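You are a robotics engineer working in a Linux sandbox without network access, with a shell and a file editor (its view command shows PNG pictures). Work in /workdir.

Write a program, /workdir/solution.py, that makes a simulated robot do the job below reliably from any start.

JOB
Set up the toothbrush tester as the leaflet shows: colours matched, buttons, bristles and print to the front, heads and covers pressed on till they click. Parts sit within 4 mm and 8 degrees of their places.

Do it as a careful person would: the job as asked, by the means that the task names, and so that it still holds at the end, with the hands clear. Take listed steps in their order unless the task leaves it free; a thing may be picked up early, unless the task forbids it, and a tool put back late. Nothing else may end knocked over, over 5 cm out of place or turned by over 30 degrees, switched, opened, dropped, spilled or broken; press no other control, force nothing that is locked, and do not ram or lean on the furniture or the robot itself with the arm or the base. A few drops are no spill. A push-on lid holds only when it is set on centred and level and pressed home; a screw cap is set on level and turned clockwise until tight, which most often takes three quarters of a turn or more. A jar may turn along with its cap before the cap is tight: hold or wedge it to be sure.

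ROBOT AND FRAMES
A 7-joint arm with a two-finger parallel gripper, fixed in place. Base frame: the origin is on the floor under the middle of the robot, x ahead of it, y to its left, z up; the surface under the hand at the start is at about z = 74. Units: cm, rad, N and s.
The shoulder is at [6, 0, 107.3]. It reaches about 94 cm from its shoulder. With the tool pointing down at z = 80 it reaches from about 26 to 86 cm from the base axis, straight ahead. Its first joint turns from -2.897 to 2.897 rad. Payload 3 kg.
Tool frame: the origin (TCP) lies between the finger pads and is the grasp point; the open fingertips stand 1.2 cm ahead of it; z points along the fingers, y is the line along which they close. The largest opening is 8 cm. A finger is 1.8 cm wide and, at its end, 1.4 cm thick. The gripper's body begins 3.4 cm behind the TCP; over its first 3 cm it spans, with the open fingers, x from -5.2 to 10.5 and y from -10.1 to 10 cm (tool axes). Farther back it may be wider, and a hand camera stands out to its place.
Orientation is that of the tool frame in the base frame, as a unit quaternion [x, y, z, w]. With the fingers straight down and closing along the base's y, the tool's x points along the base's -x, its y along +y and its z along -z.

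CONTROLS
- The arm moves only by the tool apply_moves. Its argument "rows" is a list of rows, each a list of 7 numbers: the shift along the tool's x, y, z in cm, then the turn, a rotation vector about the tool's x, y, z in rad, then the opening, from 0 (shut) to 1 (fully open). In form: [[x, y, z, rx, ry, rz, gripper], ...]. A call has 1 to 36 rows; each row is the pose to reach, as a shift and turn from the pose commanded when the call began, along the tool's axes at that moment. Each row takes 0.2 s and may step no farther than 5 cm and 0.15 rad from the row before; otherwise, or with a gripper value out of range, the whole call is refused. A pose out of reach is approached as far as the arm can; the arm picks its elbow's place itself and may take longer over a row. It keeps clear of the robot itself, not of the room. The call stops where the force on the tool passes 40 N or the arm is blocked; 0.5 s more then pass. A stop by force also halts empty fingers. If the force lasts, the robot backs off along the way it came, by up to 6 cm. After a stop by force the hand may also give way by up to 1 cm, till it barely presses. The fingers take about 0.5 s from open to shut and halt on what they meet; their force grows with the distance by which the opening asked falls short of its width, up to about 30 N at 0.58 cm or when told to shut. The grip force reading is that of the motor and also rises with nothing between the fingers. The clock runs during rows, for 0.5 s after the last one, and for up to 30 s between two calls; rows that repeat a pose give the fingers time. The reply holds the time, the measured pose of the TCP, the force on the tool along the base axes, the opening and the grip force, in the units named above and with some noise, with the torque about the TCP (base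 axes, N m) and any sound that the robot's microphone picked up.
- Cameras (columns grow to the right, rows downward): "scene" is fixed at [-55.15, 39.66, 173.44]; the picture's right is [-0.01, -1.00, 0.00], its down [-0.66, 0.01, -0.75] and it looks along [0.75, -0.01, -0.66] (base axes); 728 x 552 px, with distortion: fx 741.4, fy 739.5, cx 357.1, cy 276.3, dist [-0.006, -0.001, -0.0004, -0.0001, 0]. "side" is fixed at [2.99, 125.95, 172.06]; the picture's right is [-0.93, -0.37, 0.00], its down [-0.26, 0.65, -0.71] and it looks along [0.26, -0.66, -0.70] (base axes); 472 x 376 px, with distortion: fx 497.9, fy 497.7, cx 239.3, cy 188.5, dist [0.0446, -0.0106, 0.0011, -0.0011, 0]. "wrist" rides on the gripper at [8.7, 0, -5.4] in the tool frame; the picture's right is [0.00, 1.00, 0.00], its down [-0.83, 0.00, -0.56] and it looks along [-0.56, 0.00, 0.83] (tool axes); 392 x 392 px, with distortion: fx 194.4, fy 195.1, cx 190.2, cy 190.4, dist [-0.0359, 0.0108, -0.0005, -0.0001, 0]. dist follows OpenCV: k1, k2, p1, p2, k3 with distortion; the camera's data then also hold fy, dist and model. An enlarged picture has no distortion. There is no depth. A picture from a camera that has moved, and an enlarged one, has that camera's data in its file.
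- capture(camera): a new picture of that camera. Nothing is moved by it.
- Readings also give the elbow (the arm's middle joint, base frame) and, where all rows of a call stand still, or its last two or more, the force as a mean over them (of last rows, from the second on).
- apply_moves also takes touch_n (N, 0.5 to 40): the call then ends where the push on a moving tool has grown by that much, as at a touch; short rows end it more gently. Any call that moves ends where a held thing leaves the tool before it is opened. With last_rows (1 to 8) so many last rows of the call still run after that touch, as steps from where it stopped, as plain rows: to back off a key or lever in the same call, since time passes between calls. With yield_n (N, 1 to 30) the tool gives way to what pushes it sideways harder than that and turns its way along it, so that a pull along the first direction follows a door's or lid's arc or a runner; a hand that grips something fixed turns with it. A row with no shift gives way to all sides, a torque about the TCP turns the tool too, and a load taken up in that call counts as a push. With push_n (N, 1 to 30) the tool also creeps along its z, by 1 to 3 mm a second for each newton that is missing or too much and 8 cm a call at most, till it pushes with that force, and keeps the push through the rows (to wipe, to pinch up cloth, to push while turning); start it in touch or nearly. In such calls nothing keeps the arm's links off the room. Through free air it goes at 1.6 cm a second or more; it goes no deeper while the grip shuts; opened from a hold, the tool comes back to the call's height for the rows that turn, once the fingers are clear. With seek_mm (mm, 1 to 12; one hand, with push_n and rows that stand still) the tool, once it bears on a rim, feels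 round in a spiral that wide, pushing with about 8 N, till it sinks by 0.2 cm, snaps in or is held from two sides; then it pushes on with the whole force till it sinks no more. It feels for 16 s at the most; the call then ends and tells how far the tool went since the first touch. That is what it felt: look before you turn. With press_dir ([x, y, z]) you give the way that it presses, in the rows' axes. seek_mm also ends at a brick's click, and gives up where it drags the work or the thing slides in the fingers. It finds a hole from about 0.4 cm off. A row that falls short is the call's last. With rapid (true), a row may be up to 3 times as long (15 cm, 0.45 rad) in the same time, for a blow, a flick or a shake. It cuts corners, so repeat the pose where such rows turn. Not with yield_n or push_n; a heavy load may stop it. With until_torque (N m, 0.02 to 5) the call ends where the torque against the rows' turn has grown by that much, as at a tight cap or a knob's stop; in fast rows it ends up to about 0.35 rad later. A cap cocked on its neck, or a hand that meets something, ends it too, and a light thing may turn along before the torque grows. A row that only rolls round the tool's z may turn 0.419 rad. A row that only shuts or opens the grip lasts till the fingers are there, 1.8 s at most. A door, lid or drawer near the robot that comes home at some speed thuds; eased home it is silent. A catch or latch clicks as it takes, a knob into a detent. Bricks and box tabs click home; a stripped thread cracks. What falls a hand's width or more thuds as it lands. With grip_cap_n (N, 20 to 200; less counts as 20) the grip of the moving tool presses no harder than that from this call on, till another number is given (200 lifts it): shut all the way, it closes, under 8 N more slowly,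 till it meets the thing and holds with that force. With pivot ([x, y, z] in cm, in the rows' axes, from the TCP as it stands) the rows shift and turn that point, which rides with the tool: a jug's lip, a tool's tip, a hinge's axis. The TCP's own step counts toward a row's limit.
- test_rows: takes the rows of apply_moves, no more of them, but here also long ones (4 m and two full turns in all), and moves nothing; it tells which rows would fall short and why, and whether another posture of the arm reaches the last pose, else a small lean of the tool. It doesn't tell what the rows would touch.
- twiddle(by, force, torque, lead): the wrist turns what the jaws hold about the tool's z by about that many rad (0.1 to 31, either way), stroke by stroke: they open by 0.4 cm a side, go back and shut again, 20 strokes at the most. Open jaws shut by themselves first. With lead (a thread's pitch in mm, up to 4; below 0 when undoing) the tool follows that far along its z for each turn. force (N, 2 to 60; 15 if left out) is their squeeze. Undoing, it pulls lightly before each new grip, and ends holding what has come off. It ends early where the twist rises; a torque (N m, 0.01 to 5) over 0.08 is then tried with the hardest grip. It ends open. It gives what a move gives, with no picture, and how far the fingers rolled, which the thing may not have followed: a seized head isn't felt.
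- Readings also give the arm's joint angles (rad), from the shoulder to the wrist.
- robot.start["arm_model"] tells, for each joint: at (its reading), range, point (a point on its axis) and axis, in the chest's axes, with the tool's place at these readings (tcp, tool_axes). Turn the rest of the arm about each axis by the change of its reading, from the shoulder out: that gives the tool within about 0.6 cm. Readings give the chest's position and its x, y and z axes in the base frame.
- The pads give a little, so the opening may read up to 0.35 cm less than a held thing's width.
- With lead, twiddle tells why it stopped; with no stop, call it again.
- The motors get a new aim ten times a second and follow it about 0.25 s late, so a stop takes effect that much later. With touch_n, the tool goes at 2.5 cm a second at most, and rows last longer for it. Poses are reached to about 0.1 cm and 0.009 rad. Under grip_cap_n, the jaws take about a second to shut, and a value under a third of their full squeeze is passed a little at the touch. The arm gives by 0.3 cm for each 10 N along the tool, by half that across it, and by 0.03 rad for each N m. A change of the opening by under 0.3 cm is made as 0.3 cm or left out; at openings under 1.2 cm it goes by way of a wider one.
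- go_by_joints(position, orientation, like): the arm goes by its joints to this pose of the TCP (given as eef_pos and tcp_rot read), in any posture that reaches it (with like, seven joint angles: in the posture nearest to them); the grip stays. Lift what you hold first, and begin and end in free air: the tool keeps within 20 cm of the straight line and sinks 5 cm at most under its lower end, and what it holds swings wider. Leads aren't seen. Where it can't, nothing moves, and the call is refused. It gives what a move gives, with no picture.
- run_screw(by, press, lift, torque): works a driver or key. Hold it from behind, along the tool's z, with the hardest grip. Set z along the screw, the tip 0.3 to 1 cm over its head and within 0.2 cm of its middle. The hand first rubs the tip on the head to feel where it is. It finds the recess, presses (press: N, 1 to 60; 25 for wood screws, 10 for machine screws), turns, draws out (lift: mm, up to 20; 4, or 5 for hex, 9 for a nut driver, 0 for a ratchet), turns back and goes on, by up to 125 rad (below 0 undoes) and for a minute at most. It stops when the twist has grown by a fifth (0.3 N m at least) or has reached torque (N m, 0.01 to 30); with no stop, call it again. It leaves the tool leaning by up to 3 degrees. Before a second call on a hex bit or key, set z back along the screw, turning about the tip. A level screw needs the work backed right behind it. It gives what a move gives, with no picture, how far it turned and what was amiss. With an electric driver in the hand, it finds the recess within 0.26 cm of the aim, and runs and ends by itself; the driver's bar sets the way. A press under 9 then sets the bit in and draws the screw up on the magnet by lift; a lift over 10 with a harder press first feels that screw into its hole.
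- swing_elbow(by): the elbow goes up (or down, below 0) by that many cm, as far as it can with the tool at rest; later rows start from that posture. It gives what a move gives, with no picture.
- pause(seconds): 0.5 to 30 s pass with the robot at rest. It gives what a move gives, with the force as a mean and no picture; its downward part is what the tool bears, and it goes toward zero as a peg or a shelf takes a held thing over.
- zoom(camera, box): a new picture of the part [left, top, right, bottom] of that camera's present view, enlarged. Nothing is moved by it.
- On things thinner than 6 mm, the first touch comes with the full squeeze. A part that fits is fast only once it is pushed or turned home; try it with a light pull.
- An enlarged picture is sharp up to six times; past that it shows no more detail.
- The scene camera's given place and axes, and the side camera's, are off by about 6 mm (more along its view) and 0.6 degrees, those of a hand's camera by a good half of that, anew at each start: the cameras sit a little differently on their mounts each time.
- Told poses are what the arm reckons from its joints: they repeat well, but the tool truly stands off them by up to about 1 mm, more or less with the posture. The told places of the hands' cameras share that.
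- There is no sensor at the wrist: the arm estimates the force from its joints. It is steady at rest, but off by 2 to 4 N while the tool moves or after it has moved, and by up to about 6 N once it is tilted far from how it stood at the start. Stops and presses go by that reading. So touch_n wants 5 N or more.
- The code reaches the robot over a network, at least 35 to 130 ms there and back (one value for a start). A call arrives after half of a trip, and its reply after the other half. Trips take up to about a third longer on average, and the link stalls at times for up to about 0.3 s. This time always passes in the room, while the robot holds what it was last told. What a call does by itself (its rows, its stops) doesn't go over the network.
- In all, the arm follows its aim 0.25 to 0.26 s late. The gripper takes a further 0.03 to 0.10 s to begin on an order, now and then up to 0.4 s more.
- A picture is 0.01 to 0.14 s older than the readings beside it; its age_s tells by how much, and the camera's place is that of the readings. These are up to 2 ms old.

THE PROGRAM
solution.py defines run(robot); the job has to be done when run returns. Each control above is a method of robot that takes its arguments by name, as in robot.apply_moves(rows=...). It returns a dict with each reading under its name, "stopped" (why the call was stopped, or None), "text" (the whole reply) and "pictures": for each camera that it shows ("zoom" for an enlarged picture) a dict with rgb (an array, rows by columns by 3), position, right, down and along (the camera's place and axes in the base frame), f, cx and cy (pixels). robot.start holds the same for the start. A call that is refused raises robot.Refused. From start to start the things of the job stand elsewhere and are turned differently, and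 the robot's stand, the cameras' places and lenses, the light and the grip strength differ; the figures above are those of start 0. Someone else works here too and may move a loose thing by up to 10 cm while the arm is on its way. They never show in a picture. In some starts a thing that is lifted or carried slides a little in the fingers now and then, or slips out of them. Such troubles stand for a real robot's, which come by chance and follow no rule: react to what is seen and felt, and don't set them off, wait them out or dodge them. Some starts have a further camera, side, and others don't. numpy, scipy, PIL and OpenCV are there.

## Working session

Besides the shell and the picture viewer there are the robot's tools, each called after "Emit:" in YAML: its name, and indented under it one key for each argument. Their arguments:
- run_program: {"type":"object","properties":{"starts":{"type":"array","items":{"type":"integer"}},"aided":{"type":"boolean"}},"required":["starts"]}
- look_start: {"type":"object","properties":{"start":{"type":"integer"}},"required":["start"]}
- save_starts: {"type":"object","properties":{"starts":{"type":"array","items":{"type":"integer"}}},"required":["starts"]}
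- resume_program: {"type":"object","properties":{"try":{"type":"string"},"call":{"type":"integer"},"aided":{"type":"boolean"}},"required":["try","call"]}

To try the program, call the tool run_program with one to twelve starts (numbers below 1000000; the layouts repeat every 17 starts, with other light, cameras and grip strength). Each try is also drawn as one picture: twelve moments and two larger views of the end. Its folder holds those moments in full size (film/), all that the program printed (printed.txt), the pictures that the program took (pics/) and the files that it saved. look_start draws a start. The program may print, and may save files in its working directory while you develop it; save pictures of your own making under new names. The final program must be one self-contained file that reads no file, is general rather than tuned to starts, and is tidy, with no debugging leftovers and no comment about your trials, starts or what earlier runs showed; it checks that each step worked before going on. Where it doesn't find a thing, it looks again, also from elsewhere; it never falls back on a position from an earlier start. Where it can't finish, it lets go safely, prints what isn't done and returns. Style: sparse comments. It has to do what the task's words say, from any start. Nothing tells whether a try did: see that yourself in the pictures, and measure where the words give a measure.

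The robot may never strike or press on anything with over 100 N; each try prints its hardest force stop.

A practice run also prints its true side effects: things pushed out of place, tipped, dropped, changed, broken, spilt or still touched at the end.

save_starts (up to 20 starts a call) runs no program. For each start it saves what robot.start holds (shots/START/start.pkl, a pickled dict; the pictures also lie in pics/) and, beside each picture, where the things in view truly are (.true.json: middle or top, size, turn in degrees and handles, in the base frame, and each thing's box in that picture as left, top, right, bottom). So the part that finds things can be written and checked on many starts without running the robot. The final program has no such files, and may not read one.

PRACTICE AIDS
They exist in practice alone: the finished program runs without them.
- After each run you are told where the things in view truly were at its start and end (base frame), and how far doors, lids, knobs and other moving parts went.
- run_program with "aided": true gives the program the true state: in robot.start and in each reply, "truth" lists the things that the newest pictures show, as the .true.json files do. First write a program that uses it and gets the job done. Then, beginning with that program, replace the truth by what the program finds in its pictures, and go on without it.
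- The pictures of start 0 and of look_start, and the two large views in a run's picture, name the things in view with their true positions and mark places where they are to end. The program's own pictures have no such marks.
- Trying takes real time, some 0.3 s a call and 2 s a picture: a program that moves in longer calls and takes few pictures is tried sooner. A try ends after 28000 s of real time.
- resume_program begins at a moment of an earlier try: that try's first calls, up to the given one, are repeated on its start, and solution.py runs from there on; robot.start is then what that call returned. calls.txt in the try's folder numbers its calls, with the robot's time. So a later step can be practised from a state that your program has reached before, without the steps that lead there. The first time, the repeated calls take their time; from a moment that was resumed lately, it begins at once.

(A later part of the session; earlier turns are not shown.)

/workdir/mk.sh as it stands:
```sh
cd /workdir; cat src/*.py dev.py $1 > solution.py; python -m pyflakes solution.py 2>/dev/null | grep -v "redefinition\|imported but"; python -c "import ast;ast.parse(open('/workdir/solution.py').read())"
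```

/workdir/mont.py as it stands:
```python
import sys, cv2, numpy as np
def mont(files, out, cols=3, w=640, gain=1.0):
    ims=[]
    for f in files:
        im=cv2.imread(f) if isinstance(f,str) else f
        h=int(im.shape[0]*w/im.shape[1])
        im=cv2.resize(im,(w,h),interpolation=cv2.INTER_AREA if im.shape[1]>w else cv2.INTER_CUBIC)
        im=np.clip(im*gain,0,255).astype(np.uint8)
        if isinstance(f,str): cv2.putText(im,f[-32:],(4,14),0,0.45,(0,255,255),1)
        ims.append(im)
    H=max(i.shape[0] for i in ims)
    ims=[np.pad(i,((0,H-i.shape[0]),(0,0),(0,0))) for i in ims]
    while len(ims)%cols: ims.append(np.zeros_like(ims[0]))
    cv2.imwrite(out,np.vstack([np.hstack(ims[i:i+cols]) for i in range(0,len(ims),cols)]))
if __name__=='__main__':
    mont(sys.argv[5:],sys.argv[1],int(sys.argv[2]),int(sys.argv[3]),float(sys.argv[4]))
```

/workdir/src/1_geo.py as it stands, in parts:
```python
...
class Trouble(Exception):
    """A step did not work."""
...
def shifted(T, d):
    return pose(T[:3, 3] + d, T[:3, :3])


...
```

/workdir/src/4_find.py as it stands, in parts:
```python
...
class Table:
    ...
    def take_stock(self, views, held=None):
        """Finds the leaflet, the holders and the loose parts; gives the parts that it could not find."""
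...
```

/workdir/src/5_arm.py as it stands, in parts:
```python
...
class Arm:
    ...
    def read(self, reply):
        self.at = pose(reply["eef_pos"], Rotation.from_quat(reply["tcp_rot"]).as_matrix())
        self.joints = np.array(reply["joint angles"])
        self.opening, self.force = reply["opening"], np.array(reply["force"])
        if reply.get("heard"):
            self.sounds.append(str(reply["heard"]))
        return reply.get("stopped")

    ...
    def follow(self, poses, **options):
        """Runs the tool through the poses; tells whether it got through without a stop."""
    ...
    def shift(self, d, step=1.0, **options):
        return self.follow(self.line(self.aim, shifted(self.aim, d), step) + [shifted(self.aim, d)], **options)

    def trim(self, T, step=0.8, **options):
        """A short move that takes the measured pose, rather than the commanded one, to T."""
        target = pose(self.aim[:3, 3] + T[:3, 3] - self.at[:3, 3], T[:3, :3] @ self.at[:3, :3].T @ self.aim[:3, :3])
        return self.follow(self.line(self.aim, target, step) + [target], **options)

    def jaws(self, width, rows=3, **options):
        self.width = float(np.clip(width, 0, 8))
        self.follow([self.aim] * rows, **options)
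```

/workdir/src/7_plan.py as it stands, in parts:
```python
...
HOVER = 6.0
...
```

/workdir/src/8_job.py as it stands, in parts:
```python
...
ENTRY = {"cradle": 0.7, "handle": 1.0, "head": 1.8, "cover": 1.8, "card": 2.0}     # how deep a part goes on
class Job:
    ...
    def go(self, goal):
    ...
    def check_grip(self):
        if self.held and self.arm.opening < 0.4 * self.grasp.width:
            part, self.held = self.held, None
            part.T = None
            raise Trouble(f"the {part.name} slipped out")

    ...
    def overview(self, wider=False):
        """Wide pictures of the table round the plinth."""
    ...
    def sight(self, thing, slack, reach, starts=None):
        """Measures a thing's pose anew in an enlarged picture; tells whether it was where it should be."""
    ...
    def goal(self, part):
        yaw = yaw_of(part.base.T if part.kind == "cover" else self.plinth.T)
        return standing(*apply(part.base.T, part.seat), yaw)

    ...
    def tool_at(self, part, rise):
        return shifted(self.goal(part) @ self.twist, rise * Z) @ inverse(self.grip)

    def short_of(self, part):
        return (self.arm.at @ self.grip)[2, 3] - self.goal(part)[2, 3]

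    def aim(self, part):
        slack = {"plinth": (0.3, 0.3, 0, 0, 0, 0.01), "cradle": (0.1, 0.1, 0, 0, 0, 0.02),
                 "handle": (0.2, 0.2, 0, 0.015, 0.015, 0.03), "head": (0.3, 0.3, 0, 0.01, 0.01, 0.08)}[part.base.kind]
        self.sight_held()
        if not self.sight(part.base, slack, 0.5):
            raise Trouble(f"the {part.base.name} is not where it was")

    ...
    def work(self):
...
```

```bash
cd /workdir; cat src/8_job.py dev.py x1.py; cat ld.py sf.py
```

```text
# ---------------------------------------------------------------- the job

ENTRY = {"cradle": 0.7, "handle": 1.0, "head": 1.8, "cover": 1.8, "card": 2.0}     # how deep a part goes on


class Job:
    def __init__(self, robot):
        self.arm = Arm(robot)
        self.eye = Eye(self.arm)
        self.table = Table()
        self.planner = Planner(self.arm, self.table)
        self.plinth = self.table.plinth
        self.held = self.grip = None

    # ------------------------------------------------------------ moving

    def go(self, goal):
        load = self.held and (self.held, self.grip)
        stations = self.planner.path(goal, max(self.arm.opening, self.arm.width), load)
        if stations is None:
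            return False
        arrived = self.arm.through(stations)
        self.check_grip()
        if not arrived:
            raise Trouble("the arm was stopped on its way")
        return True

    def check_grip(self):
        if self.held and self.arm.opening < 0.4 * self.grasp.width:
            part, self.held = self.held, None
            part.T = None
            raise Trouble(f"the {part.name} slipped out")

    def view_from(self, target, yaw, elevation, distance):
        station = self.eye.station(target, yaw, elevation, distance)
        surfaces = self.planner.surfaces(self.held)
        return self.planner.clearance(station, 8, surfaces, self.held and (self.held, self.grip)) > 2 and self.go(station)

    # ------------------------------------------------------------ looking round

    def find_plinth(self):
        views = []
        for swing in (0, 0.7, -0.7, 1.4, -1.4, 2.1, -2.1):
            bearing = np.clip(self.first_bearing + swing, -2.2, 2.2)
            middle = np.array([55 * np.cos(bearing), 55 * np.sin(bearing), TABLE])
            if self.view_from(middle, bearing + np.pi, 1.35, 46):
                views.append(self.eye.wide())
                if self.table.seek(views[-1:], self.plinth, middle, 45):
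                    return
        raise Trouble("the plinth was not found")

    def overview(self, wider=False):
        """Wide pictures of the table round the plinth."""
        T, front = self.plinth.T, yaw_of(self.plinth.T) + FRONT
        spots = [((-36, 0, 0), 1.33, 44), ((-14, 0, 0), 1.33, 42), ((0, 29, 13), 0.75, 52), ((10, 0, 0), 1.33, 42),
                 ((30, 0, 0), 1.33, 44)]
        if wider:
            spots += [((u, v, 0), 1.2, 45) for u, v in ((48, -5), (25, 18), (0, 12), (-25, 18), (-50, 5), (0, -12))]
        views = []
        for target, elevation, distance in spots:
            if self.view_from(apply(T, target), front, elevation, distance):
                views.append(self.eye.wide())
        return views

    def calibrate(self):
        top, front = apply(self.plinth.T, 3 * Z), yaw_of(self.plinth.T) + FRONT
        views = []
        for aside, elevation, distance in ((0, 1.5, 27), (-1.5, 1.35, 30), (1.4, 1.35, 30), (0.8, 1.0, 29),
                                           (-0.7, 1.1, 36), (0, 0.85, 28)):
            if self.view_from(top, front + aside, elevation, distance):
                views.append(self.eye.shoot(self.plinth.points(), 1.0))
        if len(views) < 4 or self.eye.calibrate(views, self.plinth) > 0.4:
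            raise Trouble("the camera could not be calibrated")
        return views

    def prepare(self):
        self.first_bearing = self.arm.bearing(self.arm.at)
        self.arm.through([shifted(self.arm.at, max(0, TABLE + 40 - self.arm.at[2, 3]) * Z)])
        self.find_plinth()
        views = self.overview()
        self.table.seek(views, self.table.leaflet, self.plinth.T[:3, 3], 60)
        close = self.calibrate()
        if not self.table.read_labels(close[-1]):
            raise Trouble("the labels could not be read")
        for view in views:
            view.camera = view.tool @ self.eye.mount
        if self.table.take_stock(views):
            self.table.take_stock(views + self.overview(True))

    def survey(self):
        self.arm.through([shifted(self.arm.at, 3 * Z)])
        if self.table.take_stock(self.overview()):
            self.table.take_stock(self.overview(True))

    # ------------------------------------------------------------ looking closely

    def sight(self, thing, slack, reach, starts=None):
        """Measures a thing's pose anew in an enlarged picture; tells whether it was where it should be."""
        view = self.eye.shoot(thing.points(), reach)
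        if self.held:
            self.held.T = self.arm.at @ self.grip
        found = best_fit([view], thing, starts or [thing.T], slack, reach, self.table.known())
        if found.share > 0.5:
            thing.T = found.T
        return found.share > 0.5

    def sight_held(self):
        """Measures how the part sits between the fingers."""
        part, tool = self.held, self.arm.at
        view = self.eye.shoot(part.points(tool @ self.grip), 0.8, held=True)
        found = fit_held(view, part, tool, self.grip, self.arm.opening, self.table.known())
        if found.share > 0.5:
            self.grip = inverse(tool) @ found.T
        part.T = tool @ self.grip
        return found.share > 0.5

    # ------------------------------------------------------------ handling parts

    def goal(self, part):
        yaw = yaw_of(part.base.T if part.kind == "cover" else self.plinth.T)
        return standing(*apply(part.base.T, part.seat), yaw)

    def goals(self, part):
        count = SYMMETRY.get(part.kind, 1)
        return [self.goal(part) @ standing(0, 0, 0, 2 * np.pi * k / count) for k in range(count)]

    def take(self, part):
        arm = self.arm
        if part.T is None:
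            raise Trouble(f"the {part.name} was not found")
        for _ in range(3):
            choice = self.planner.link(part, part.T, self.goals(part), {})
            if choice is None:
                raise Trouble(f"there is no way to take the {part.name}")
            self.grasp, target = choice
            self.twist = inverse(self.goal(part)) @ target
            arm.width = min(self.grasp.width + 2.0, 8)
            if not self.go(shifted(part.T @ self.grasp.T, HOVER * Z)):
                raise Trouble(f"there is no way to the {part.name}")
            believed = part.T
            if not self.sight(part, FLAT, 0.6, likenesses(part, part.T)):
                raise Trouble(f"the {part.name} is not where it was")
            change = inverse(believed) @ part.T
            if norm(change[:3, 3]) < 0.6 and norm(rotvec(change)) < 0.2:
                break
        tool = part.T @ self.grasp.T
        arm.trim(shifted(tool, (HOVER - 0.5) * Z))
        if not arm.trim(tool, 0.5, touch_n=9):
            arm.shift(HOVER * Z)
            raise Trouble(f"the hand met something at the {part.name}")
        arm.jaws(0, 5)
        if abs(arm.opening + 0.06 - self.grasp.width) > 0.25:
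            arm.jaws(self.grasp.width + 2.0)
            arm.shift(HOVER * Z)
            raise Trouble(f"the fingers did not close on the {part.name}")
        self.held, self.grip = part, inverse(self.grasp.T)
        arm.shift(HOVER * Z, 0.8)
        self.check_grip()
        self.sight_held()

    def tool_at(self, part, rise):
        return shifted(self.goal(part) @ self.twist, rise * Z) @ inverse(self.grip)

    def short_of(self, part):
        return (self.arm.at @ self.grip)[2, 3] - self.goal(part)[2, 3]

    def aim(self, part):
        slack = {"plinth": (0.3, 0.3, 0, 0, 0, 0.01), "cradle": (0.1, 0.1, 0, 0, 0, 0.02),
                 "handle": (0.2, 0.2, 0, 0.015, 0.015, 0.03), "head": (0.3, 0.3, 0, 0.01, 0.01, 0.08)}[part.base.kind]
        self.sight_held()
        if not self.sight(part.base, slack, 0.5):
            raise Trouble(f"the {part.base.name} is not where it was")

    def mount(self, part):
        arm, entry = self.arm, ENTRY[part.kind]
        if not self.go(self.tool_at(part, HOVER)):
            raise Trouble(f"there is no way to bring the {part.name}")
        self.aim(part)
        arm.trim(self.tool_at(part, entry + 1.2))
        self.aim(part)
        arm.trim(self.tool_at(part, entry + 0.35), 0.4)
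        arm.sounds.clear()
        arm.trim(self.tool_at(part, -0.4), 0.12, touch_n=11)
        self.check_grip()
        if part.kind in ("head", "cover") and self.short_of(part) < 0.6:
            for _ in range(8):
                if arm.sounds or arm.force[2] > 32:
                    break
                arm.shift(-0.2 * Z, 0.07)
        seated = self.short_of(part) < 0.3 and (part.kind not in ("head", "cover") or arm.sounds)
        if not seated:
            arm.shift((entry + 2) * Z, 0.4)
            raise Trouble(f"the {part.name} did not go home")
        arm.follow([shifted(arm.aim, (arm.at[2, 3] - arm.aim[2, 3]) * Z)])
        arm.jaws(self.grasp.width + 1.6, 4)
        self.held = None
        part.T, part.done = self.goal(part), True
        arm.shift(HOVER * Z, 0.8)
        if not self.sight(part, (0.3, 0.3, 0, 0.01, 0.01, 0.05), 0.4):
            print("unsure of", part.name)

    def work(self):
        self.prepare()
        for part in self.table.parts:
            for _ in range(3):
                try:
                    if self.held is not part:
                        self.take(part)
                    self.mount(part)
                    break
                except Trouble as trouble:
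                    print(trouble)
                    if not self.held:
                        self.survey()
            else:
                return


def run(robot):
    Job(robot).work()

# ---- development harness
import sys, pickle, traceback, time as _time
_run=run
def _tt(tr):
    KIND={'brush cradle':('cradle','white'),'back card':('card','sky'),'tester plinth':('plinth','blue'),'leaflet':('leaflet','white')}
    out=[]
    for t in tr:
        n=t['name']; w=n.split(); kind,ink=KIND.get(n) or ((n,'grey') if 'holder' in n else (w[-1],w[0])); out.append((kind,ink,t))
    return out
def run(robot):
    global fit
    sys.stdout=open('out.txt','w',buffering=1); np.set_printoptions(precision=2,suppress=True,linewidth=200)
    S=dict(truth=[],n=0,t=0,views=[],fits=[],last={})
    class R:
        start=robot.start; Refused=robot.Refused
        def __getattr__(self,name):
            f=getattr(robot,name)
            def g(**k):
                r=f(**k); S['n']+=1; S['t']=r.get('time_s',S['t'])
                if r.get('truth'):
                    S['truth']=_tt(r['truth'])
                    for kind,ink,t in S['truth']:
                        if kind=='cradle': continue
                        o=S['last'].get(t['name']); S['last'][t['name']]=t
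                        if o and not (S['job'].held and (S['job'].held.kind,S['job'].held.ink)==(kind,ink)) and norm(np.array(o['centre'])-t['centre'])>0.8: print(f"   !! {t['name']} {o['centre']} {o['yaw']} -> {t['centre']} {t['yaw']} tilt {t['tilt']}")
                if name=='apply_moves' and (r['stopped'] or r.get('heard') or len(set(k)-{'rows'})): print(f"   [{S['n']}] {({a:b for a,b in k.items() if a!='rows'})} z {r['eef_pos'][2]} F {r['force']} op {r['opening']} {str(r['stopped'])[:90]} {r.get('heard','')}")
                return r
            return g
    z0=Eye.zoom
    def zoom(self,*a,**k):
        v=z0(self,*a,**k); v.id=len(S['views']); v.truth=S['truth']; v.call=S['n']
        S['views'].append(dict(rgb=v.rgb.astype(np.uint8),f=v.f,cx=v.centre[0],cy=v.centre[1],tool=v.tool,at=self.arm.at.copy(),camera=v.camera,opening=self.arm.opening,truth=S['truth'],call=S['n'])); return v
    Eye.zoom=zoom
    f0=fit
    def fit(views,thing,T,slack,reach,others=(),frame=None):
        r=f0(views,thing,T,slack,reach,others,frame)
        S['fits'].append(dict(views=[v.id for v in views],kind=thing.kind,ink=thing.ink,T0=T,T=r.T,share=r.share,slack=slack,reach=reach,frame=frame,others=[(o.kind,o.ink,o.T) for o in others if o is not thing and o.kind!='fingers']))
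        return r
    def err(thing,T=None):
        T=thing.T if T is None else T
        if T is None: return 'None'
        c=[t for k,i,t in S['truth'] if (k,i)==(thing.kind,thing.ink)]
        m=apply(T,(thing.shape.vertices.min(0)+thing.shape.vertices.max(0))/2)
        if not c: return f'{m}'
        t=min(c,key=lambda t:norm(t['centre']-m)); per={'cradle':np.pi,'cover':np.pi/2}.get(thing.kind,2*np.pi)
        return f"err {m-t['centre']} yaw {np.degrees(wrap(yaw_of(T)-np.radians(t['yaw']),per)):.1f} tilt {np.degrees(angle(T[:3,2],Z)):.1f}/{t['tilt']}"
    def bad(thing):
        c=[t for k,i,t in S['truth'] if (k,i)==(thing.kind,thing.ink)]
        return c and min(norm((t['centre']-thing.middle())[:2]) for t in c)>0.6
    def trace(cls,name,after=None,before=None):
        f=getattr(cls,name)
        def g(self,*a,**k):
            if before: print(before(self,*a))
            n=len(S['fits']); r=f(self,*a,**k)
            if after: print(after(self,r,*a),'share %.2f v%s'%(max([x['share'] for x in S['fits'][n:]]),S['fits'][-1]['views'][-1]) if len(S['fits'])>n else '')
            return r
        setattr(cls,name,g)
    trace(Table,'take_stock',lambda s,r,*a:'  stock '+'; '.join(f'{t.name} {err(t)}' for t in [*s.holders.values(),*s.parts] if not t.done and (t.T is None or bad(t))))
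    trace(Job,'sight',lambda s,r,t,*a:f'  sight {t.name} {r} {err(t)}')
    trace(Job,'sight_held',lambda s,r:f"  held {r} slip {(s.grip@s.grasp.T)[:3,3]} {np.degrees(rotvec(s.grip@s.grasp.T))} {err(s.held)}")
    trace(Job,'take',lambda s,r,p:f'  grasp {s.grasp.T[:3,3]} yaw {np.degrees(split_twist(s.grasp.T)[1]):.0f} lean {angle(s.grasp.T[:3,2],-Z):.2f} opening {s.arm.opening}',lambda s,p:f"TAKE {p.name} call {S['n']} t {S['t']}")
    trace(Job,'mount',None,lambda s,p:f"MOUNT {p.name} call {S['n']} t {S['t']}")
    trace(Job,'short_of',lambda s,r,p:f'  short {r:.2f} F {s.arm.force}')
    trace(Eye,'calibrate',lambda s,r,*a:f'  calibrate {r:.2f} {s.mount[:3,3]-CAMERA[:3,3]} {np.degrees(rotvec(inverse(CAMERA)@s.mount))} {err(a[1])}')
    i0=Job.__init__
    def init(self,r): S['job']=self; i0(self,r)
    Job.__init__=init
    try: (globals().get('experiment') or _run)(R())
    except Exception: traceback.print_exc(file=sys.stdout)
    j=S['job']; print('END calls',S['n'],'t',S['t'],'done',sum(p.done for p in j.table.parts))
    pickle.dump((S['views'],S['fits'],j.eye.mount),open('log.pkl','wb'))
    sys.stdout.close(); sys.stdout=sys.__stdout__
def experiment(robot):
    j=Job(robot); j.table.parts[-1].done=False
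    j.prepare()
    for part in j.table.parts[:-1]:
        for _ in range(3):
            try:
                if j.held is not part: j.take(part)
                j.mount(part); break
            except Trouble as t:
                print('TROUBLE',t)
                if not j.held: j.survey()
        else: return
import glob, pickle, json
exec(''.join(open(f).read() for f in sorted(glob.glob('/workdir/src/[1-8]*.py'))))
from mont import mont
np.set_printoptions(precision=3,suppress=True,linewidth=200)
def mkview(p,tool,cam,opening=8):
    v=View(p,cam,[apply(tool,q) for q in finger_pieces(opening)+[box((-3, 2.0), (-10, 10), (-5, -3.4))]]); v.tool=tool; return v
def load(d):
    out,T,mount=pickle.load(open(d+'/log.pkl','rb'))
    return [(n,mkview(p,tool,cam)) for n,p,tool,cam in out],T,mount
def bgr(v,gain=1.4): return np.clip(v.rgb[:,:,::-1]*gain,0,255).astype(np.uint8).copy()
def truth(s):
    T={}
    for f in glob.glob(f'/workdir/shots/{s%17}/pics/*.true.json'):
        for t in json.load(open(f))['things']: T[(t['name'],tuple(t['centre']))]=t
    return list(T.values())

import os
KIND={'brush cradle':('cradle','white'),'back card':('card','sky'),'tester plinth':('plinth','blue'),'leaflet':('leaflet','white')}
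def tthings(tr):
    out=[]
    for t in tr:
        n=t['name']; w=n.split()
        kind,ink=KIND.get(n) or ((n,'grey') if 'holder' in n else (w[-1],w[0]))
        T=standing(*t['centre'][:2],t['foot_top_z'][0],np.radians(t['yaw']))
        if kind=='head': T=T@pose((0,0.09,0))
        if kind=='leaflet': T=T@pose((0,-9.65,0))
        if not any(o.kind==kind and o.ink==ink and norm(o.T[:3,3]-T[:3,3])<0.5 for o in out): out.append(Thing(kind,ink,T))
    return out
def runtruth(d):
    s=int(d.split('start')[-1]); tr=truth(s)
    if os.path.exists(d+'/truth.pkl'): tr=pickle.load(open(d+'/truth.pkl','rb'))+tr
    return tthings(tr)
RUNS=['runs/009_start8']+[f'runs/010_start{s}' for s in (1,3,6,9,11,12,13,14)]
def overlay(im,v,th,T=None,col=(0,255,255),k=1):
    T=th.T if T is None else T
    for p,n,ink in outline(v,th,T,step=3):
        for q in v.project(apply(T,p)): cv2.circle(im,(int((q[0]+.5)*k),int((q[1]+.5)*k)),0,col,-1)

def load2(d):
    V,F,mount=pickle.load(open(d+'/log.pkl','rb')); out=[]
    for i,p in enumerate(V):
        v=mkview(p,p['tool'],p['tool']@mount,p['opening']); v.truth=p['truth']; v.at=p['at']; v.id=i; v.call=p['call']; v.opening=p['opening']; out.append(v)
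    return out,F,mount
def others_of(f): return [Thing(k,i,T) for k,i,T in f['others']]
def show(v,th,T,others=(),k=1,crop=False,gain=1.3,reach=2.5):
    im=bgr(v,gain); sc=in_front(v,th,T,others); p,n,found,clear=matches(v,th,T,reach,sc); px=v.project(apply(T,p)); o=np.zeros(2)
    if crop:
        q=v.project(th.points(T)); c=(q.min(0)+q.max(0))/2; h=int(np.ptp(q,axis=0).max()/2+8); o=(c-h).astype(int)
        im=cv2.warpAffine(im,np.float32([[1,0,-o[0]],[0,1,-o[1]]]),(2*h,2*h)); k=392/(2*h)
    im=cv2.resize(im,None,fx=k,fy=k,interpolation=cv2.INTER_CUBIC); s=v.scale(th.middle(T))
    for q,f,nn,c in zip(px,found,n,clear):
        ok=c>.3 and abs((f-q)@nn)<1+.012*s
        cv2.circle(im,tuple(((q-o+.5)*k).astype(int)),1,(0,255,255) if ok else (0,0,255),-1)
    cv2.putText(im,f'v{v.id}',(3,12),0,.4,(0,255,0),1)
    return im
def lastfit(F,vid,kind=None):
    c=[f for f in F if f['views']==[vid] and kind in (None,f['kind'])]; return max(c,key=lambda f:f['share'])
def heldview(v):
    v.blind=v.draw([apply(v.tool,box((-3, 2.0), (-10, 10), (-5, -3.4)))],grow=2+int(v.f/150)); return v
def fingers(v): return Thing("fingers", "grey", v.at, shape=Shape([(p, None) for p in finger_pieces(v.opening)]))
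from ld import *
import sys
V,F,m=load2(glob.glob('runs/'+sys.argv[1]+'*')[0]); ims=[]
for a in sys.argv[2:]:
    i=int(a)
    try: f=lastfit(F,i); ims.append(show(V[i],Thing(f['kind'],f['ink']),f['T'],others_of(f)))
    except ValueError: ims.append(bgr(V[i],1.2))
mont(ims,'v/a.png',min(4,len(ims)),392 if len(ims)<4 else 340)
```

```bash
cd /workdir; cat runs/014_start0/out.txt | tail -70; ls runs/014_start0
```

```text
  sight plinth True err [-0.01 -0.03 -0.09] yaw -0.1 tilt 0.0/0 share 0.94 v33
  held True slip [ 0.09 -0.04 -0.02] [ 0.23 -0.25 -0.07] err [-0.02 -0.02  0.08] yaw -0.2 tilt 0.0/0 share 0.88 v34
  sight plinth True err [ 0.06 -0.02 -0.09] yaw -0.2 tilt 0.0/0 share 1.00 v35
   [89] {'touch_n': 11} z 78.51 F [0.2, -1.6, 1.6] op 3.92 stopped in row 12: the force on the tool changed by as much as was asked; the commanded po 
  short 0.12 F [ 0.2 -1.6  1.6] 
  sight cradle True err [ 0.08  0.04 -0.09] yaw -0.3 tilt 0.2/0 share 0.94 v36
TAKE teal handle call 93 t 161.1
  sight teal handle True err [ 0.05 -0.02  0.  ] yaw -0.2 tilt 0.0/0 share 0.94 v37
   [97] {'touch_n': 9} z 86.6 F [-0.3, -1.9, -1.2] op 4.32 None 
  held True slip [-0.01 -0.05  0.02] [ 0.04  0.28 -0.23] err [ 0.06 -0.04  0.02] yaw -0.1 tilt 0.5/0 share 0.98 v38
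  grasp [ 0.  0. 12.] yaw -90 lean 0.00 opening 2.3 share 0.98 v38
MOUNT teal handle call 100 t 174.1
  held True slip [-0.01 -0.05  0.03] [-0.    0.14 -0.51] err [ 0.05 -0.06  0.02] yaw 0.3 tilt 0.3/1 share 0.95 v39
  sight cradle True err [ 0.02 -0.02 -0.09] yaw 0.0 tilt 0.2/0 share 1.00 v40
  held True slip [ 0.02 -0.05  0.02] [-0.09  0.07 -0.58] err [ 0.07 -0.04  0.04] yaw -0.1 tilt 0.2/0 share 0.98 v41
  sight cradle True err [ 0.   -0.03 -0.09] yaw -0.0 tilt 0.2/0 share 1.00 v42
   [108] {'touch_n': 11} z 90.53 F [-0.7, -2.7, 3.2] op 2.3 stopped in row 16: the force on the tool changed by as much as was asked; the commanded po 
  short 0.10 F [-0.7 -2.7  3.2] 
  sight teal handle True err [ 0.03  0.04 -0.09] yaw -0.2 tilt 0.3/0 share 0.96 v43
TAKE pink handle call 112 t 190.3
  sight pink handle True err [ 0.01 -0.    0.  ] yaw -0.5 tilt 0.0/0 share 0.95 v44
   [116] {'touch_n': 9} z 86.61 F [-0.3, -2.3, 0.4] op 4.32 None 
  held True slip [ 0.03 -0.05  0.  ] [-0.5   0.51 -0.24] err [ 0.01 -0.07  0.02] yaw -0.1 tilt 0.6/0 share 0.99 v45
  grasp [ 0.  0. 12.] yaw -90 lean 0.00 opening 2.3 share 0.99 v45
MOUNT pink handle call 119 t 201.7
  held True slip [ 0.03 -0.05  0.01] [-0.63  0.31 -0.34] err [ 0.   -0.05  0.  ] yaw 0.4 tilt 0.4/1 share 0.99 v46
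  sight cradle True err [ 0.02 -0.03 -0.09] yaw -0.0 tilt 0.2/0 share 1.00 v47
  held True slip [ 0.04 -0.06  0.  ] [-0.53  0.44 -0.52] err [ 0.05 -0.08 -0.  ] yaw -0.1 tilt 0.3/0 share 0.99 v48
  sight cradle True err [ 0.03 -0.04 -0.09] yaw -0.0 tilt 0.2/0 share 1.00 v49
   [127] {'touch_n': 11} z 90.52 F [-0.3, -2.0, 0.8] op 2.3 stopped in row 16: the force on the tool changed by as much as was asked; the commanded po 
  short 0.11 F [-0.3 -2.   0.8] 
  sight pink handle True err [ 0.03 -0.01 -0.09] yaw -0.4 tilt 0.2/0 share 0.96 v50
TAKE black handle call 131 t 219.1
  sight black handle True err [ 0.06 -0.07 -0.  ] yaw -0.0 tilt 0.0/0 share 0.79 v51
   [135] {'touch_n': 9} z 86.53 F [-0.5, -1.8, 1.8] op 4.32 None 
  held True slip [-0.04 -0.05 -0.06] [-0.4   0.15 -0.21] err [ 0.05 -0.04  0.02] yaw 0.4 tilt 0.6/0 share 0.89 v52
  grasp [ 0.  0. 12.] yaw -90 lean 0.00 opening 2.3 share 0.89 v52
MOUNT black handle call 138 t 231.9
  held True slip [-0.02 -0.05 -0.06] [-0.39 -0.17  0.07] err [ 0.02 -0.06  0.03] yaw -0.0 tilt 0.8/1 share 0.88 v53
  sight cradle True err [ 0.06  0.02 -0.09] yaw -0.1 tilt 0.2/0 share 1.00 v54
  held True slip [-0.02 -0.05 -0.06] [-0.34 -0.08  0.05] err [0.01 0.02 0.02] yaw 0.1 tilt 0.1/0 share 0.91 v55
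  sight cradle True err [ 0.07  0.04 -0.09] yaw -0.1 tilt 0.2/0 share 1.00 v56
   [146] {'touch_n': 11} z 90.46 F [-1.4, -1.0, 3.0] op 2.3 stopped in row 16: the force on the tool changed by as much as was asked; the commanded po 
  short 0.11 F [-1.4 -1.   3. ] 
  sight black handle True err [ 0.08 -0.01 -0.09] yaw -0.4 tilt 0.3/0 share 0.82 v57
TAKE teal head call 150 t 250.9
  sight teal head True err [ 0.06  0.04 -0.04] yaw 0.7 tilt 0.0/0 share 0.99 v58
   [154] {'touch_n': 9} z 80.06 F [-0.2, -1.9, 1.1] op 2.92 None 
  held True slip [-0.15 -0.03  0.07] [-0.06  1.37 -1.28] err [ 0.11  0.15 -0.14] yaw 2.0 tilt 1.4/0 share 0.78 v59
  grasp [0.  0.  4.9] yaw -90 lean 0.00 opening 0.83 share 0.99 v59
MOUNT teal head call 157 t 263.8
  held True slip [ 0.07 -0.05 -0.07] [-0.27 -0.07  0.32] err [0.04 0.03 0.01] yaw 0.1 tilt 1.5/2 share 0.98 v60
  sight teal handle True err [ 0.04  0.01 -0.09] yaw -0.4 tilt 0.2/0 share 0.91 v61
  held True slip [ 0.07 -0.05 -0.06] [-0.22 -0.04  0.25] err [ 0.05 -0.    0.02] yaw 0.0 tilt 0.3/0 share 0.93 v62
  sight teal handle True err [ 0.02  0.01 -0.09] yaw -0.3 tilt 0.3/0 share 0.91 v63
   [165] {'touch_n': 11} z 96.94 F [-1.1, -1.6, 1.8] op 0.83 stopped in row 20: the force on the tool changed by as much as was asked; the commanded po 
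  short 0.69 F [-1.1 -1.6  1.8] 
  short 0.69 F [-1.1 -1.6  1.8] 
   !! teal toothbrush handle [33.6, 44.8, 85.9] -45.0 -> [33.5, 44.7, 89.6] -45.0 tilt 1
TROUBLE the teal head did not go home
MOUNT teal head call 166 t 280.1
   !! teal toothbrush handle [33.5, 44.7, 89.6] -45.0 -> [33.5, 44.7, 91.1] -45.0 tilt 1
  held True slip [ 0.08 -0.05 -0.07] [-0.25  0.95  0.58] err [ 0.05 -0.08  0.1 ] yaw 0.3 tilt 1.0/1 share 0.92 v64
  sight teal handle False err [ 0.12  0.01 -5.29] yaw -0.3 tilt 0.3/1 share 0.21 v65
TROUBLE the teal handle is not where it was
MOUNT teal head call 169 t 281.5
  held True slip [ 0.08 -0.05 -0.07] [-0.18  0.92  0.48] err [0.02 0.01 0.09] yaw -0.1 tilt 0.1/0 share 0.89 v66
  sight teal handle False err [ 0.02  0.01 -5.29] yaw -1.3 tilt 0.3/0 share 0.23 v67
TROUBLE the teal handle is not where it was
END calls 172 t 283.1 done 6
calls.txt
film
film.png
log.pkl
out.txt
pics
printed.txt
solution.py
```

View /workdir/start0/pics/000_scene.png

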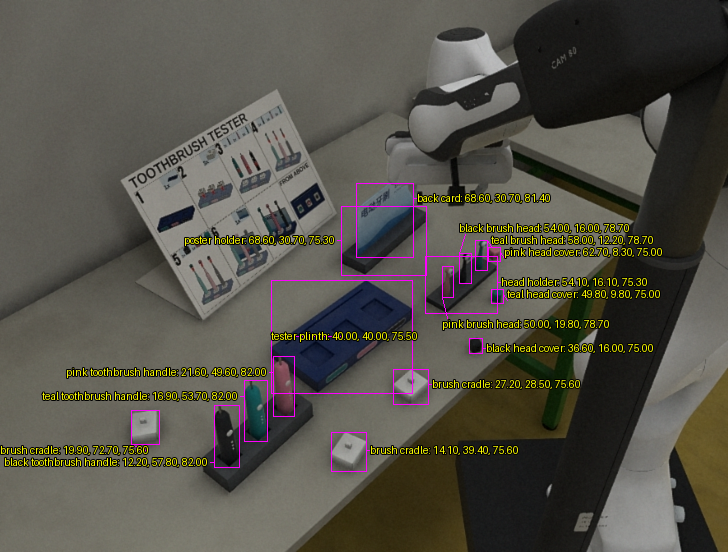

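```bash
cd /workdir; python - <<'E'
import re
s=open('src/8_job.py').read()
a=s.index("    def mount(self, part):"); b=s.index("    def work(self):")
s=s[:a]+'''    def press(self, part):
        """Pushes on in small steps; tells whether the part went home."""
        arm, clicks = self.arm, part.kind in CLICKING
        for _ in range(14):
            if arm.sounds if clicks else self.short_of(part) < 0.2:
                return True
            if arm.force[2] > (33 if clicks else 16):
                break
            arm.shift(-0.2 * Z, 0.07)
        return False

    def mount(self, part):
        arm, entry = self.arm, ENTRY[part.kind]
        if not self.go(self.tool_at(part, HOVER)):
            raise Trouble(f"there is no way to bring the {part.name}")
        self.aim(part)
        for _ in range(4):
            arm.trim(self.tool_at(part, entry + 1.2))
            self.check_grip()
            self.aim(part)
            arm.trim(self.tool_at(part, entry + 0.35), 0.4)
            arm.sounds.clear()
            arm.trim(self.tool_at(part, -0.4), 0.12, touch_n=11)
            self.check_grip()
            engaged = self.short_of(part) < (1.1 if part.kind in CLICKING else entry - 0.12)
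            if engaged and (self.press(part) or part.kind in CLICKING):
                break
            arm.shift((entry + 1.2 - self.short_of(part)) * Z, 0.3)
        else:
            raise Trouble(f"the {part.name} did not go home")
        arm.follow([shifted(arm.aim, (arm.at[2, 3] - arm.aim[2, 3]) * Z)])
        arm.jaws(self.grasp.width + 1.6, 4)
        self.held = None
        part.T, part.done = self.goal(part), True
        arm.shift(HOVER * Z, 0.8)
        if not self.sight(part, (0.3, 0.3, 0.05, 0.01, 0.01, 0.05), 0.4):
            print("unsure of", part.name)

'''+s[b:]
s=s.replace('''# how deep a part goes on
''','''# how deep a part goes on
CLICKING = ("head", "cover")
''')
s=s.replace('''        if self.table.take_stock(self.overview()):
            self.table.take_stock(self.overview(True))''','''        if self.table.take_stock(self.overview(), self.held):
            self.table.take_stock(self.overview(True), self.held)''')
open('src/8_job.py','w').write(s)
d=open('dev.py').read()
d=d.replace("""if name=='apply_moves' and (r['stopped'] or r.get('heard') or len(set(k)-{'rows'})):""","""if name=='apply_moves' and (r['stopped'] or r.get('heard')):""")
d=d.replace("{str(r['stopped'])[:90]}","{str(r['stopped'])[8:130].replace('the force on the tool changed by as much as was asked; the commanded pose is now the measured one','TOUCH')}")
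open('dev.py','w').write(d)
E
sh mk.sh x1.py
```

```text
(no output)
```

Emit:
run_program:
  starts: [102,103,104,105,106,107]
  aided: true

```text
start 102: the program ran to its end; ended at 158 s after 115 calls; force stops 0; side effects: tb cradle0 is still touched; picture: runs/015_start102/film.png
truly, at the start (base frame, cm): brush cradle middle [19.9, 72.7, 75.6], turned 100.0 degrees; teal toothbrush handle middle [16.9, 53.7, 82.0], turned -41.0 degrees; brush cradle middle [27.2, 28.5, 75.6], turned -135.0 degrees; pink toothbrush handle middle [21.6, 49.6, 82.0], turned -41.0 degrees; brush cradle middle [14.1, 39.4, 75.6], turned -120.0 degrees; black toothbrush handle middle [12.2, 57.8, 82.0], turned -41.0 degrees; back card middle [68.6, 30.7, 81.4], turned -39.0 degrees; teal brush head middle [58.0, 12.2, 78.7], turned -44.0 degrees; teal head cover middle [49.8, 9.8, 75.0], turned 73.0 degrees; pink brush head middle [50.0, 19.8, 78.7], turned -44.0 degrees; pink head cover middle [62.7, 8.3, 75.0], turned -60.0 degrees; black brush head middle [54.0, 16.0, 78.7], turned -44.0 degrees; black head cover middle [36.6, 16.0, 75.0], turned -72.0 degrees; head holder middle [54.1, 16.1, 75.3], turned -44.0 degrees
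truly, at the end (base frame, cm): brush cradle middle [33.6, 44.9, 79.6], turned 135.0 degrees; teal toothbrush handle middle [16.9, 53.7, 82.0], turned -41.0 degrees; brush cradle middle [27.2, 28.5, 75.6], turned -135.0 degrees; pink toothbrush handle middle [21.6, 49.6, 82.0], turned -41.0 degrees; brush cradle middle [14.1, 39.4, 75.6], turned -120.0 degrees; black toothbrush handle middle [12.2, 57.8, 82.0], turned -41.0 degrees; back card middle [68.6, 30.7, 81.4], turned -39.0 degrees; teal brush head middle [58.0, 12.2, 78.7], turned -44.0 degrees; teal head cover middle [49.8, 9.8, 75.0], turned 73.0 degrees; pink brush head middle [50.0, 19.8, 78.7], turned -44.0 degrees; pink head cover middle [62.7, 8.3, 75.0], turned -60.0 degrees; black brush head middle [54.0, 16.0, 78.7], turned -44.0 degrees; black head cover middle [36.6, 16.0, 75.0], turned -72.0 degrees; tester plinth middle [40.0, 40.0, 75.5], turned -45.0 degrees; handle holder middle [16.9, 53.7, 75.7], turned -41.0 degrees; head holder middle [54.1, 16.1, 75.3], turned -44.0 degrees

start 103: the program ran to its end; ended at 168 s after 117 calls; force stops 0; side effects: tb cradle0 is still touched; picture: runs/015_start103/film.png
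truly, at the start (base frame, cm): brush cradle middle [26.0, 39.2, 75.6], turned 178.0 degrees; teal toothbrush handle middle [25.7, 72.6, 82.0], turned -65.0 degrees; brush cradle middle [32.7, 31.5, 75.6], turned -11.0 degrees; pink toothbrush handle middle [28.3, 67.0, 82.0], turned -65.0 degrees; brush cradle middle [5.8, 75.8, 75.6], turned 61.0 degrees; black toothbrush handle middle [23.0, 78.2, 82.0], turned -65.0 degrees; back card middle [64.8, 40.4, 81.4], turned -42.0 degrees; teal brush head middle [55.1, 22.0, 78.7], turned -56.0 degrees; teal head cover middle [47.9, 19.5, 75.0], turned -46.0 degrees; pink brush head middle [49.0, 31.2, 78.7], turned -56.0 degrees; pink head cover middle [45.7, 14.4, 75.0], turned -27.0 degrees; black brush head middle [52.1, 26.6, 78.7], turned -56.0 degrees; black head cover middle [41.2, 22.1, 75.0], turned -47.0 degrees; head holder middle [52.1, 26.7, 75.3], turned -56.0 degrees
truly, at the end (base frame, cm): brush cradle middle [33.7, 51.9, 79.6], turned 135.0 degrees; teal toothbrush handle middle [25.7, 72.6, 82.0], turned -65.0 degrees; brush cradle middle [32.7, 31.5, 75.6], turned -11.0 degrees; pink toothbrush handle middle [28.3, 67.0, 82.0], turned -65.0 degrees; brush cradle middle [5.8, 75.8, 75.6], turned 61.0 degrees; black toothbrush handle middle [23.0, 78.2, 82.0], turned -65.0 degrees; back card middle [64.8, 40.4, 81.4], turned -42.0 degrees; teal brush head middle [55.1, 22.0, 78.7], turned -56.0 degrees; teal head cover middle [47.9, 19.5, 75.0], turned -46.0 degrees; pink brush head middle [49.0, 31.2, 78.7], turned -56.0 degrees; pink head cover middle [45.7, 14.4, 75.0], turned -27.0 degrees; black brush head middle [52.1, 26.6, 78.7], turned -56.0 degrees; black head cover middle [41.2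, 22.1, 75.0], turned -47.0 degrees; tester plinth middle [40.0, 47.0, 75.5], turned -45.0 degrees; handle holder middle [25.7, 72.6, 75.7], turned -65.0 degrees; head holder middle [52.1, 26.7, 75.3], turned -56.0 degrees

start 104: the program ran to its end; ended at 432 s after 218 calls; force stops 0; side effects: tb teal handle is still touched; picture: runs/015_start104/film.png
truly, at the start (base frame, cm): brush cradle middle [30.2, 21.1, 75.6], turned -73.0 degrees; teal toothbrush handle middle [16.1, 48.9, 82.0], turned -43.0 degrees; brush cradle middle [15.3, 39.0, 75.6], turned -44.0 degrees; pink toothbrush handle middle [20.7, 44.7, 82.0], turned -43.0 degrees; brush cradle middle [30.7, 60.2, 75.6], turned 50.0 degrees; black toothbrush handle middle [11.6, 53.1, 82.0], turned -43.0 degrees; back card middle [71.0, 19.3, 81.4], turned -37.0 degrees; teal brush head middle [56.5, 4.6, 78.7], turned -48.0 degrees; teal head cover middle [45.7, 2.5, 75.0], turned -43.0 degrees; pink brush head middle [49.1, 12.7, 78.7], turned -48.0 degrees; pink head cover middle [56.7, 13.7, 75.0], turned -10.0 degrees; black brush head middle [52.8, 8.6, 78.7], turned -48.0 degrees; black head cover middle [38.4, 6.6, 75.0], turned -34.0 degrees; tester plinth middle [39.9, 32.9, 75.5], turned -45.0 degrees; handle holder middle [16.1, 48.9, 75.7], turned -43.0 degrees; leaflet middle [54.5, 63.6, 87.3], turned -36.0 degrees
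truly, at the end (base frame, cm): brush cradle middle [39.1, 32.1, 77.9], turned -45.0 degrees; teal toothbrush handle middle [18.9, 11.2, 75.2], turned -40.0 degrees; brush cradle middle [44.7, 26.5, 77.9], turned -45.0 degrees; pink toothbrush handle middle [20.7, 44.7, 82.0], turned -43.0 degrees; brush cradle middle [33.6, 37.6, 77.9], turned 135.0 degrees; black toothbrush handle middle [11.6, 53.1, 82.0], turned -43.0 degrees; back card middle [71.0, 19.3, 81.4], turned -37.0 degrees; teal brush head middle [56.5, 4.6, 78.7], turned -48.0 degrees; teal head cover middle [45.7, 2.5, 75.0], turned -43.0 degrees; pink brush head middle [49.1, 12.7, 78.7], turned -48.0 degrees; pink head cover middle [56.7, 13.7, 75.0], turned -10.0 degrees; black brush head middle [52.8, 8.6, 78.7], turned -48.0 degrees; black head cover middle [38.4, 6.6, 75.0], turned -34.0 degrees; tester plinth middle [39.9, 32.9, 75.5], turned -45.0 degrees

start 105: the program ran to its end; ended at 500 s after 291 calls; force stops 0; side effects: none; picture: runs/015_start105/film.png
truly, at the start (base frame, cm): brush cradle middle [21.1, 67.0, 75.6], turned -18.0 degrees; teal toothbrush handle middle [10.1, 61.7, 82.0], turned -31.0 degrees; brush cradle middle [12.5, 36.1, 75.6], turned 62.0 degrees; pink toothbrush handle middle [15.5, 58.5, 82.0], turned -31.0 degrees; brush cradle middle [41.9, 49.3, 75.6], turned 150.0 degrees; black toothbrush handle middle [4.8, 64.9, 82.0], turned -31.0 degrees; back card middle [58.1, 28.9, 81.4], turned -18.0 degrees; teal brush head middle [54.8, 13.8, 78.7], turned -46.0 degrees; teal head cover middle [40.8, 10.8, 75.0], turned 145.0 degrees; pink brush head middle [47.1, 21.7, 78.7], turned -46.0 degrees; pink head cover middle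 [44.5, 4.1, 75.0], turned -24.0 degrees; black brush head middle [50.9, 17.8, 78.7], turned -46.0 degrees; black head cover middle [40.0, 17.6, 75.0], turned -65.0 degrees; tester plinth middle [32.9, 40.0, 75.5], turned -45.0 degrees; poster holder middle [58.1, 28.9, 75.3], turned -18.0 degrees; head holder middle [51.0, 17.9, 75.3], turned -46.0 degrees
truly, at the end (base frame, cm): brush cradle middle [32.0, 39.2, 77.9], turned 135.0 degrees; teal toothbrush handle middle [26.5, 44.7, 85.9], turned -45.0 degrees; brush cradle middle [37.6, 33.6, 77.9], turned 135.0 degrees; pink toothbrush handle middle [32.1, 39.2, 85.9], turned -45.0 degrees; brush cradle middle [26.5, 44.7, 77.9], turned 135.0 degrees; black toothbrush handle middle [37.6, 33.6, 85.9], turned -45.0 degrees; back card middle [58.1, 28.9, 81.4], turned -18.0 degrees; teal brush head middle [26.5, 44.6, 95.0], turned -45.0 degrees; teal head cover middle [26.3, 44.5, 97.6], turned 45.0 degrees; pink brush head middle [32.0, 39.1, 95.0], turned -45.0 degrees; pink head cover middle [31.8, 39.0, 97.6], turned -45.0 degrees; black brush head middle [37.5, 33.5, 95.0], turned -45.0 degrees; black head cover middle [37.4, 33.4, 97.6], turned -135.0 degrees; tester plinth middle [32.9, 40.0, 75.5], turned -45.0 degrees; poster holder middle [58.1, 28.9, 75.3], turned -18.0 degrees; head holder middle [50.9, 17.9, 75.3], turned -46.0 degrees

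start 106: the program ran to its end; ended at 167 s after 115 calls; force stops 0; side effects: tb cradle1 is still touched; picture: runs/015_start106/film.png
truly, at the start (base frame, cm): brush cradle middle [3.2, 56.3, 75.6], turned -7.0 degrees; teal toothbrush handle middle [12.3, 60.8, 82.0], turned -55.0 degrees; brush cradle middle [30.3, 30.6, 75.6], turned -149.0 degrees; pink toothbrush handle middle [15.9, 55.7, 82.0], turned -55.0 degrees; brush cradle middle [0.5, 76.6, 75.6], turned 164.0 degrees; black toothbrush handle middle [8.8, 65.9, 82.0], turned -55.0 degrees; back card middle [68.6, 27.5, 81.4], turned -52.0 degrees; teal brush head middle [57.1, 18.1, 78.7], turned -37.0 degrees; teal head cover middle [32.3, 19.3, 75.0], turned -42.0 degrees; pink brush head middle [48.3, 24.7, 78.7], turned -37.0 degrees; pink head cover middle [48.1, 14.4, 75.0], turned -139.0 degrees; black brush head middle [52.7, 21.4, 78.7], turned -37.0 degrees; black head cover middle [36.7, 16.6, 75.0], turned -13.0 degrees; head holder middle [52.8, 21.5, 75.3], turned -37.0 degrees; tester plinth middle [36.4, 43.5, 75.5], turned -45.0 degrees; poster holder middle [68.6, 27.5, 75.3], turned -52.0 degrees
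truly, at the end (base frame, cm): brush cradle middle [3.2, 56.3, 75.6], turned -7.0 degrees; teal toothbrush handle middle [12.3, 60.8, 82.0], turned -55.0 degrees; brush cradle middle [30.2, 48.3, 79.7], turned 135.0 degrees; pink toothbrush handle middle [15.9, 55.7, 82.0], turned -55.0 degrees; brush cradle middle [0.5, 76.6, 75.6], turned 164.0 degrees; black toothbrush handle middle [8.8, 65.9, 82.0], turned -55.0 degrees; back card middle [68.6, 27.5, 81.4], turned -52.0 degrees; teal brush head middle [57.1, 18.1, 78.7], turned -37.0 degrees; teal head cover middle [32.3, 19.3, 75.0], turned -42.0 degrees; pink brush head middle [48.3, 24.7, 78.7], turned -37.0 degrees; pink head cover middle [48.1, 14.4, 75.0], turned -139.0 degrees; black brush head middle [52.7, 21.4, 78.7], turned -37.0 degrees; black head cover middle [36.7, 16.6, 75.0], turned -13.0 degrees; tester plinth middle [36.4, 43.5, 75.5], turned -45.0 degrees; handle holder middle [12.3, 60.8, 75.7], turned -55.0 degrees; head holder middle [52.8, 21.5, 75.3], turned -37.0 degrees

start 107: the program ran to its end; ended at 168 s after 115 calls; force stops 0; side effects: tb cradle1 is still touched; picture: runs/015_start107/film.png
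truly, at the start (base frame, cm): brush cradle middle [28.5, 43.5, 75.6], turned 115.0 degrees; teal toothbrush handle middle [29.3, 68.3, 82.0], turned -58.0 degrees; brush cradle middle [54.3, 62.2, 75.6], turned 39.0 degrees; pink toothbrush handle middle [32.6, 63.0, 82.0], turned -58.0 degrees; brush cradle middle [23.2, 53.9, 75.6], turned 82.0 degrees; black toothbrush handle middle [26.0, 73.5, 82.0], turned -58.0 degrees; back card middle [77.5, 29.0, 81.4], turned -56.0 degrees; teal brush head middle [64.4, 19.3, 78.7], turned -58.0 degrees; teal head cover middle [49.8, 30.1, 75.0], turned -26.0 degrees; pink brush head middle [58.6, 28.6, 78.7], turned -58.0 degrees; pink head cover middle [59.7, 15.2, 75.0], turned -20.0 degrees; black brush head middle [61.5, 23.9, 78.7], turned -58.0 degrees; black head cover middle [49.0, 24.8, 75.0], turned -49.0 degrees; head holder middle [61.6, 24.0, 75.3], turned -58.0 degrees
truly, at the end (base frame, cm): brush cradle middle [28.5, 43.5, 75.6], turned 115.0 degrees; teal toothbrush handle middle [29.3, 68.3, 82.0], turned -58.0 degrees; brush cradle middle [40.9, 51.9, 79.6], turned 135.0 degrees; pink toothbrush handle middle [32.6, 63.0, 82.0], turned -58.0 degrees; brush cradle middle [23.2, 53.9, 75.6], turned 82.0 degrees; black toothbrush handle middle [26.0, 73.5, 82.0], turned -58.0 degrees; back card middle [77.5, 29.0, 81.4], turned -56.0 degrees; teal brush head middle [64.4, 19.3, 78.7], turned -58.0 degrees; teal head cover middle [49.8, 30.1, 75.0], turned -26.0 degrees; pink brush head middle [58.6, 28.6, 78.7], turned -58.0 degrees; pink head cover middle [59.7, 15.2, 75.0], turned -20.0 degrees; black brush head middle [61.5, 23.9, 78.7], turned -58.0 degrees; black head cover middle [49.0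, 24.8, 75.0], turned -49.0 degrees; tester plinth middle [47.0, 47.0, 75.5], turned -45.0 degrees; handle holder middle [29.3, 68.3, 75.7], turned -58.0 degrees; head holder middle [61.6, 24.0, 75.3], turned -58.0 degrees
```

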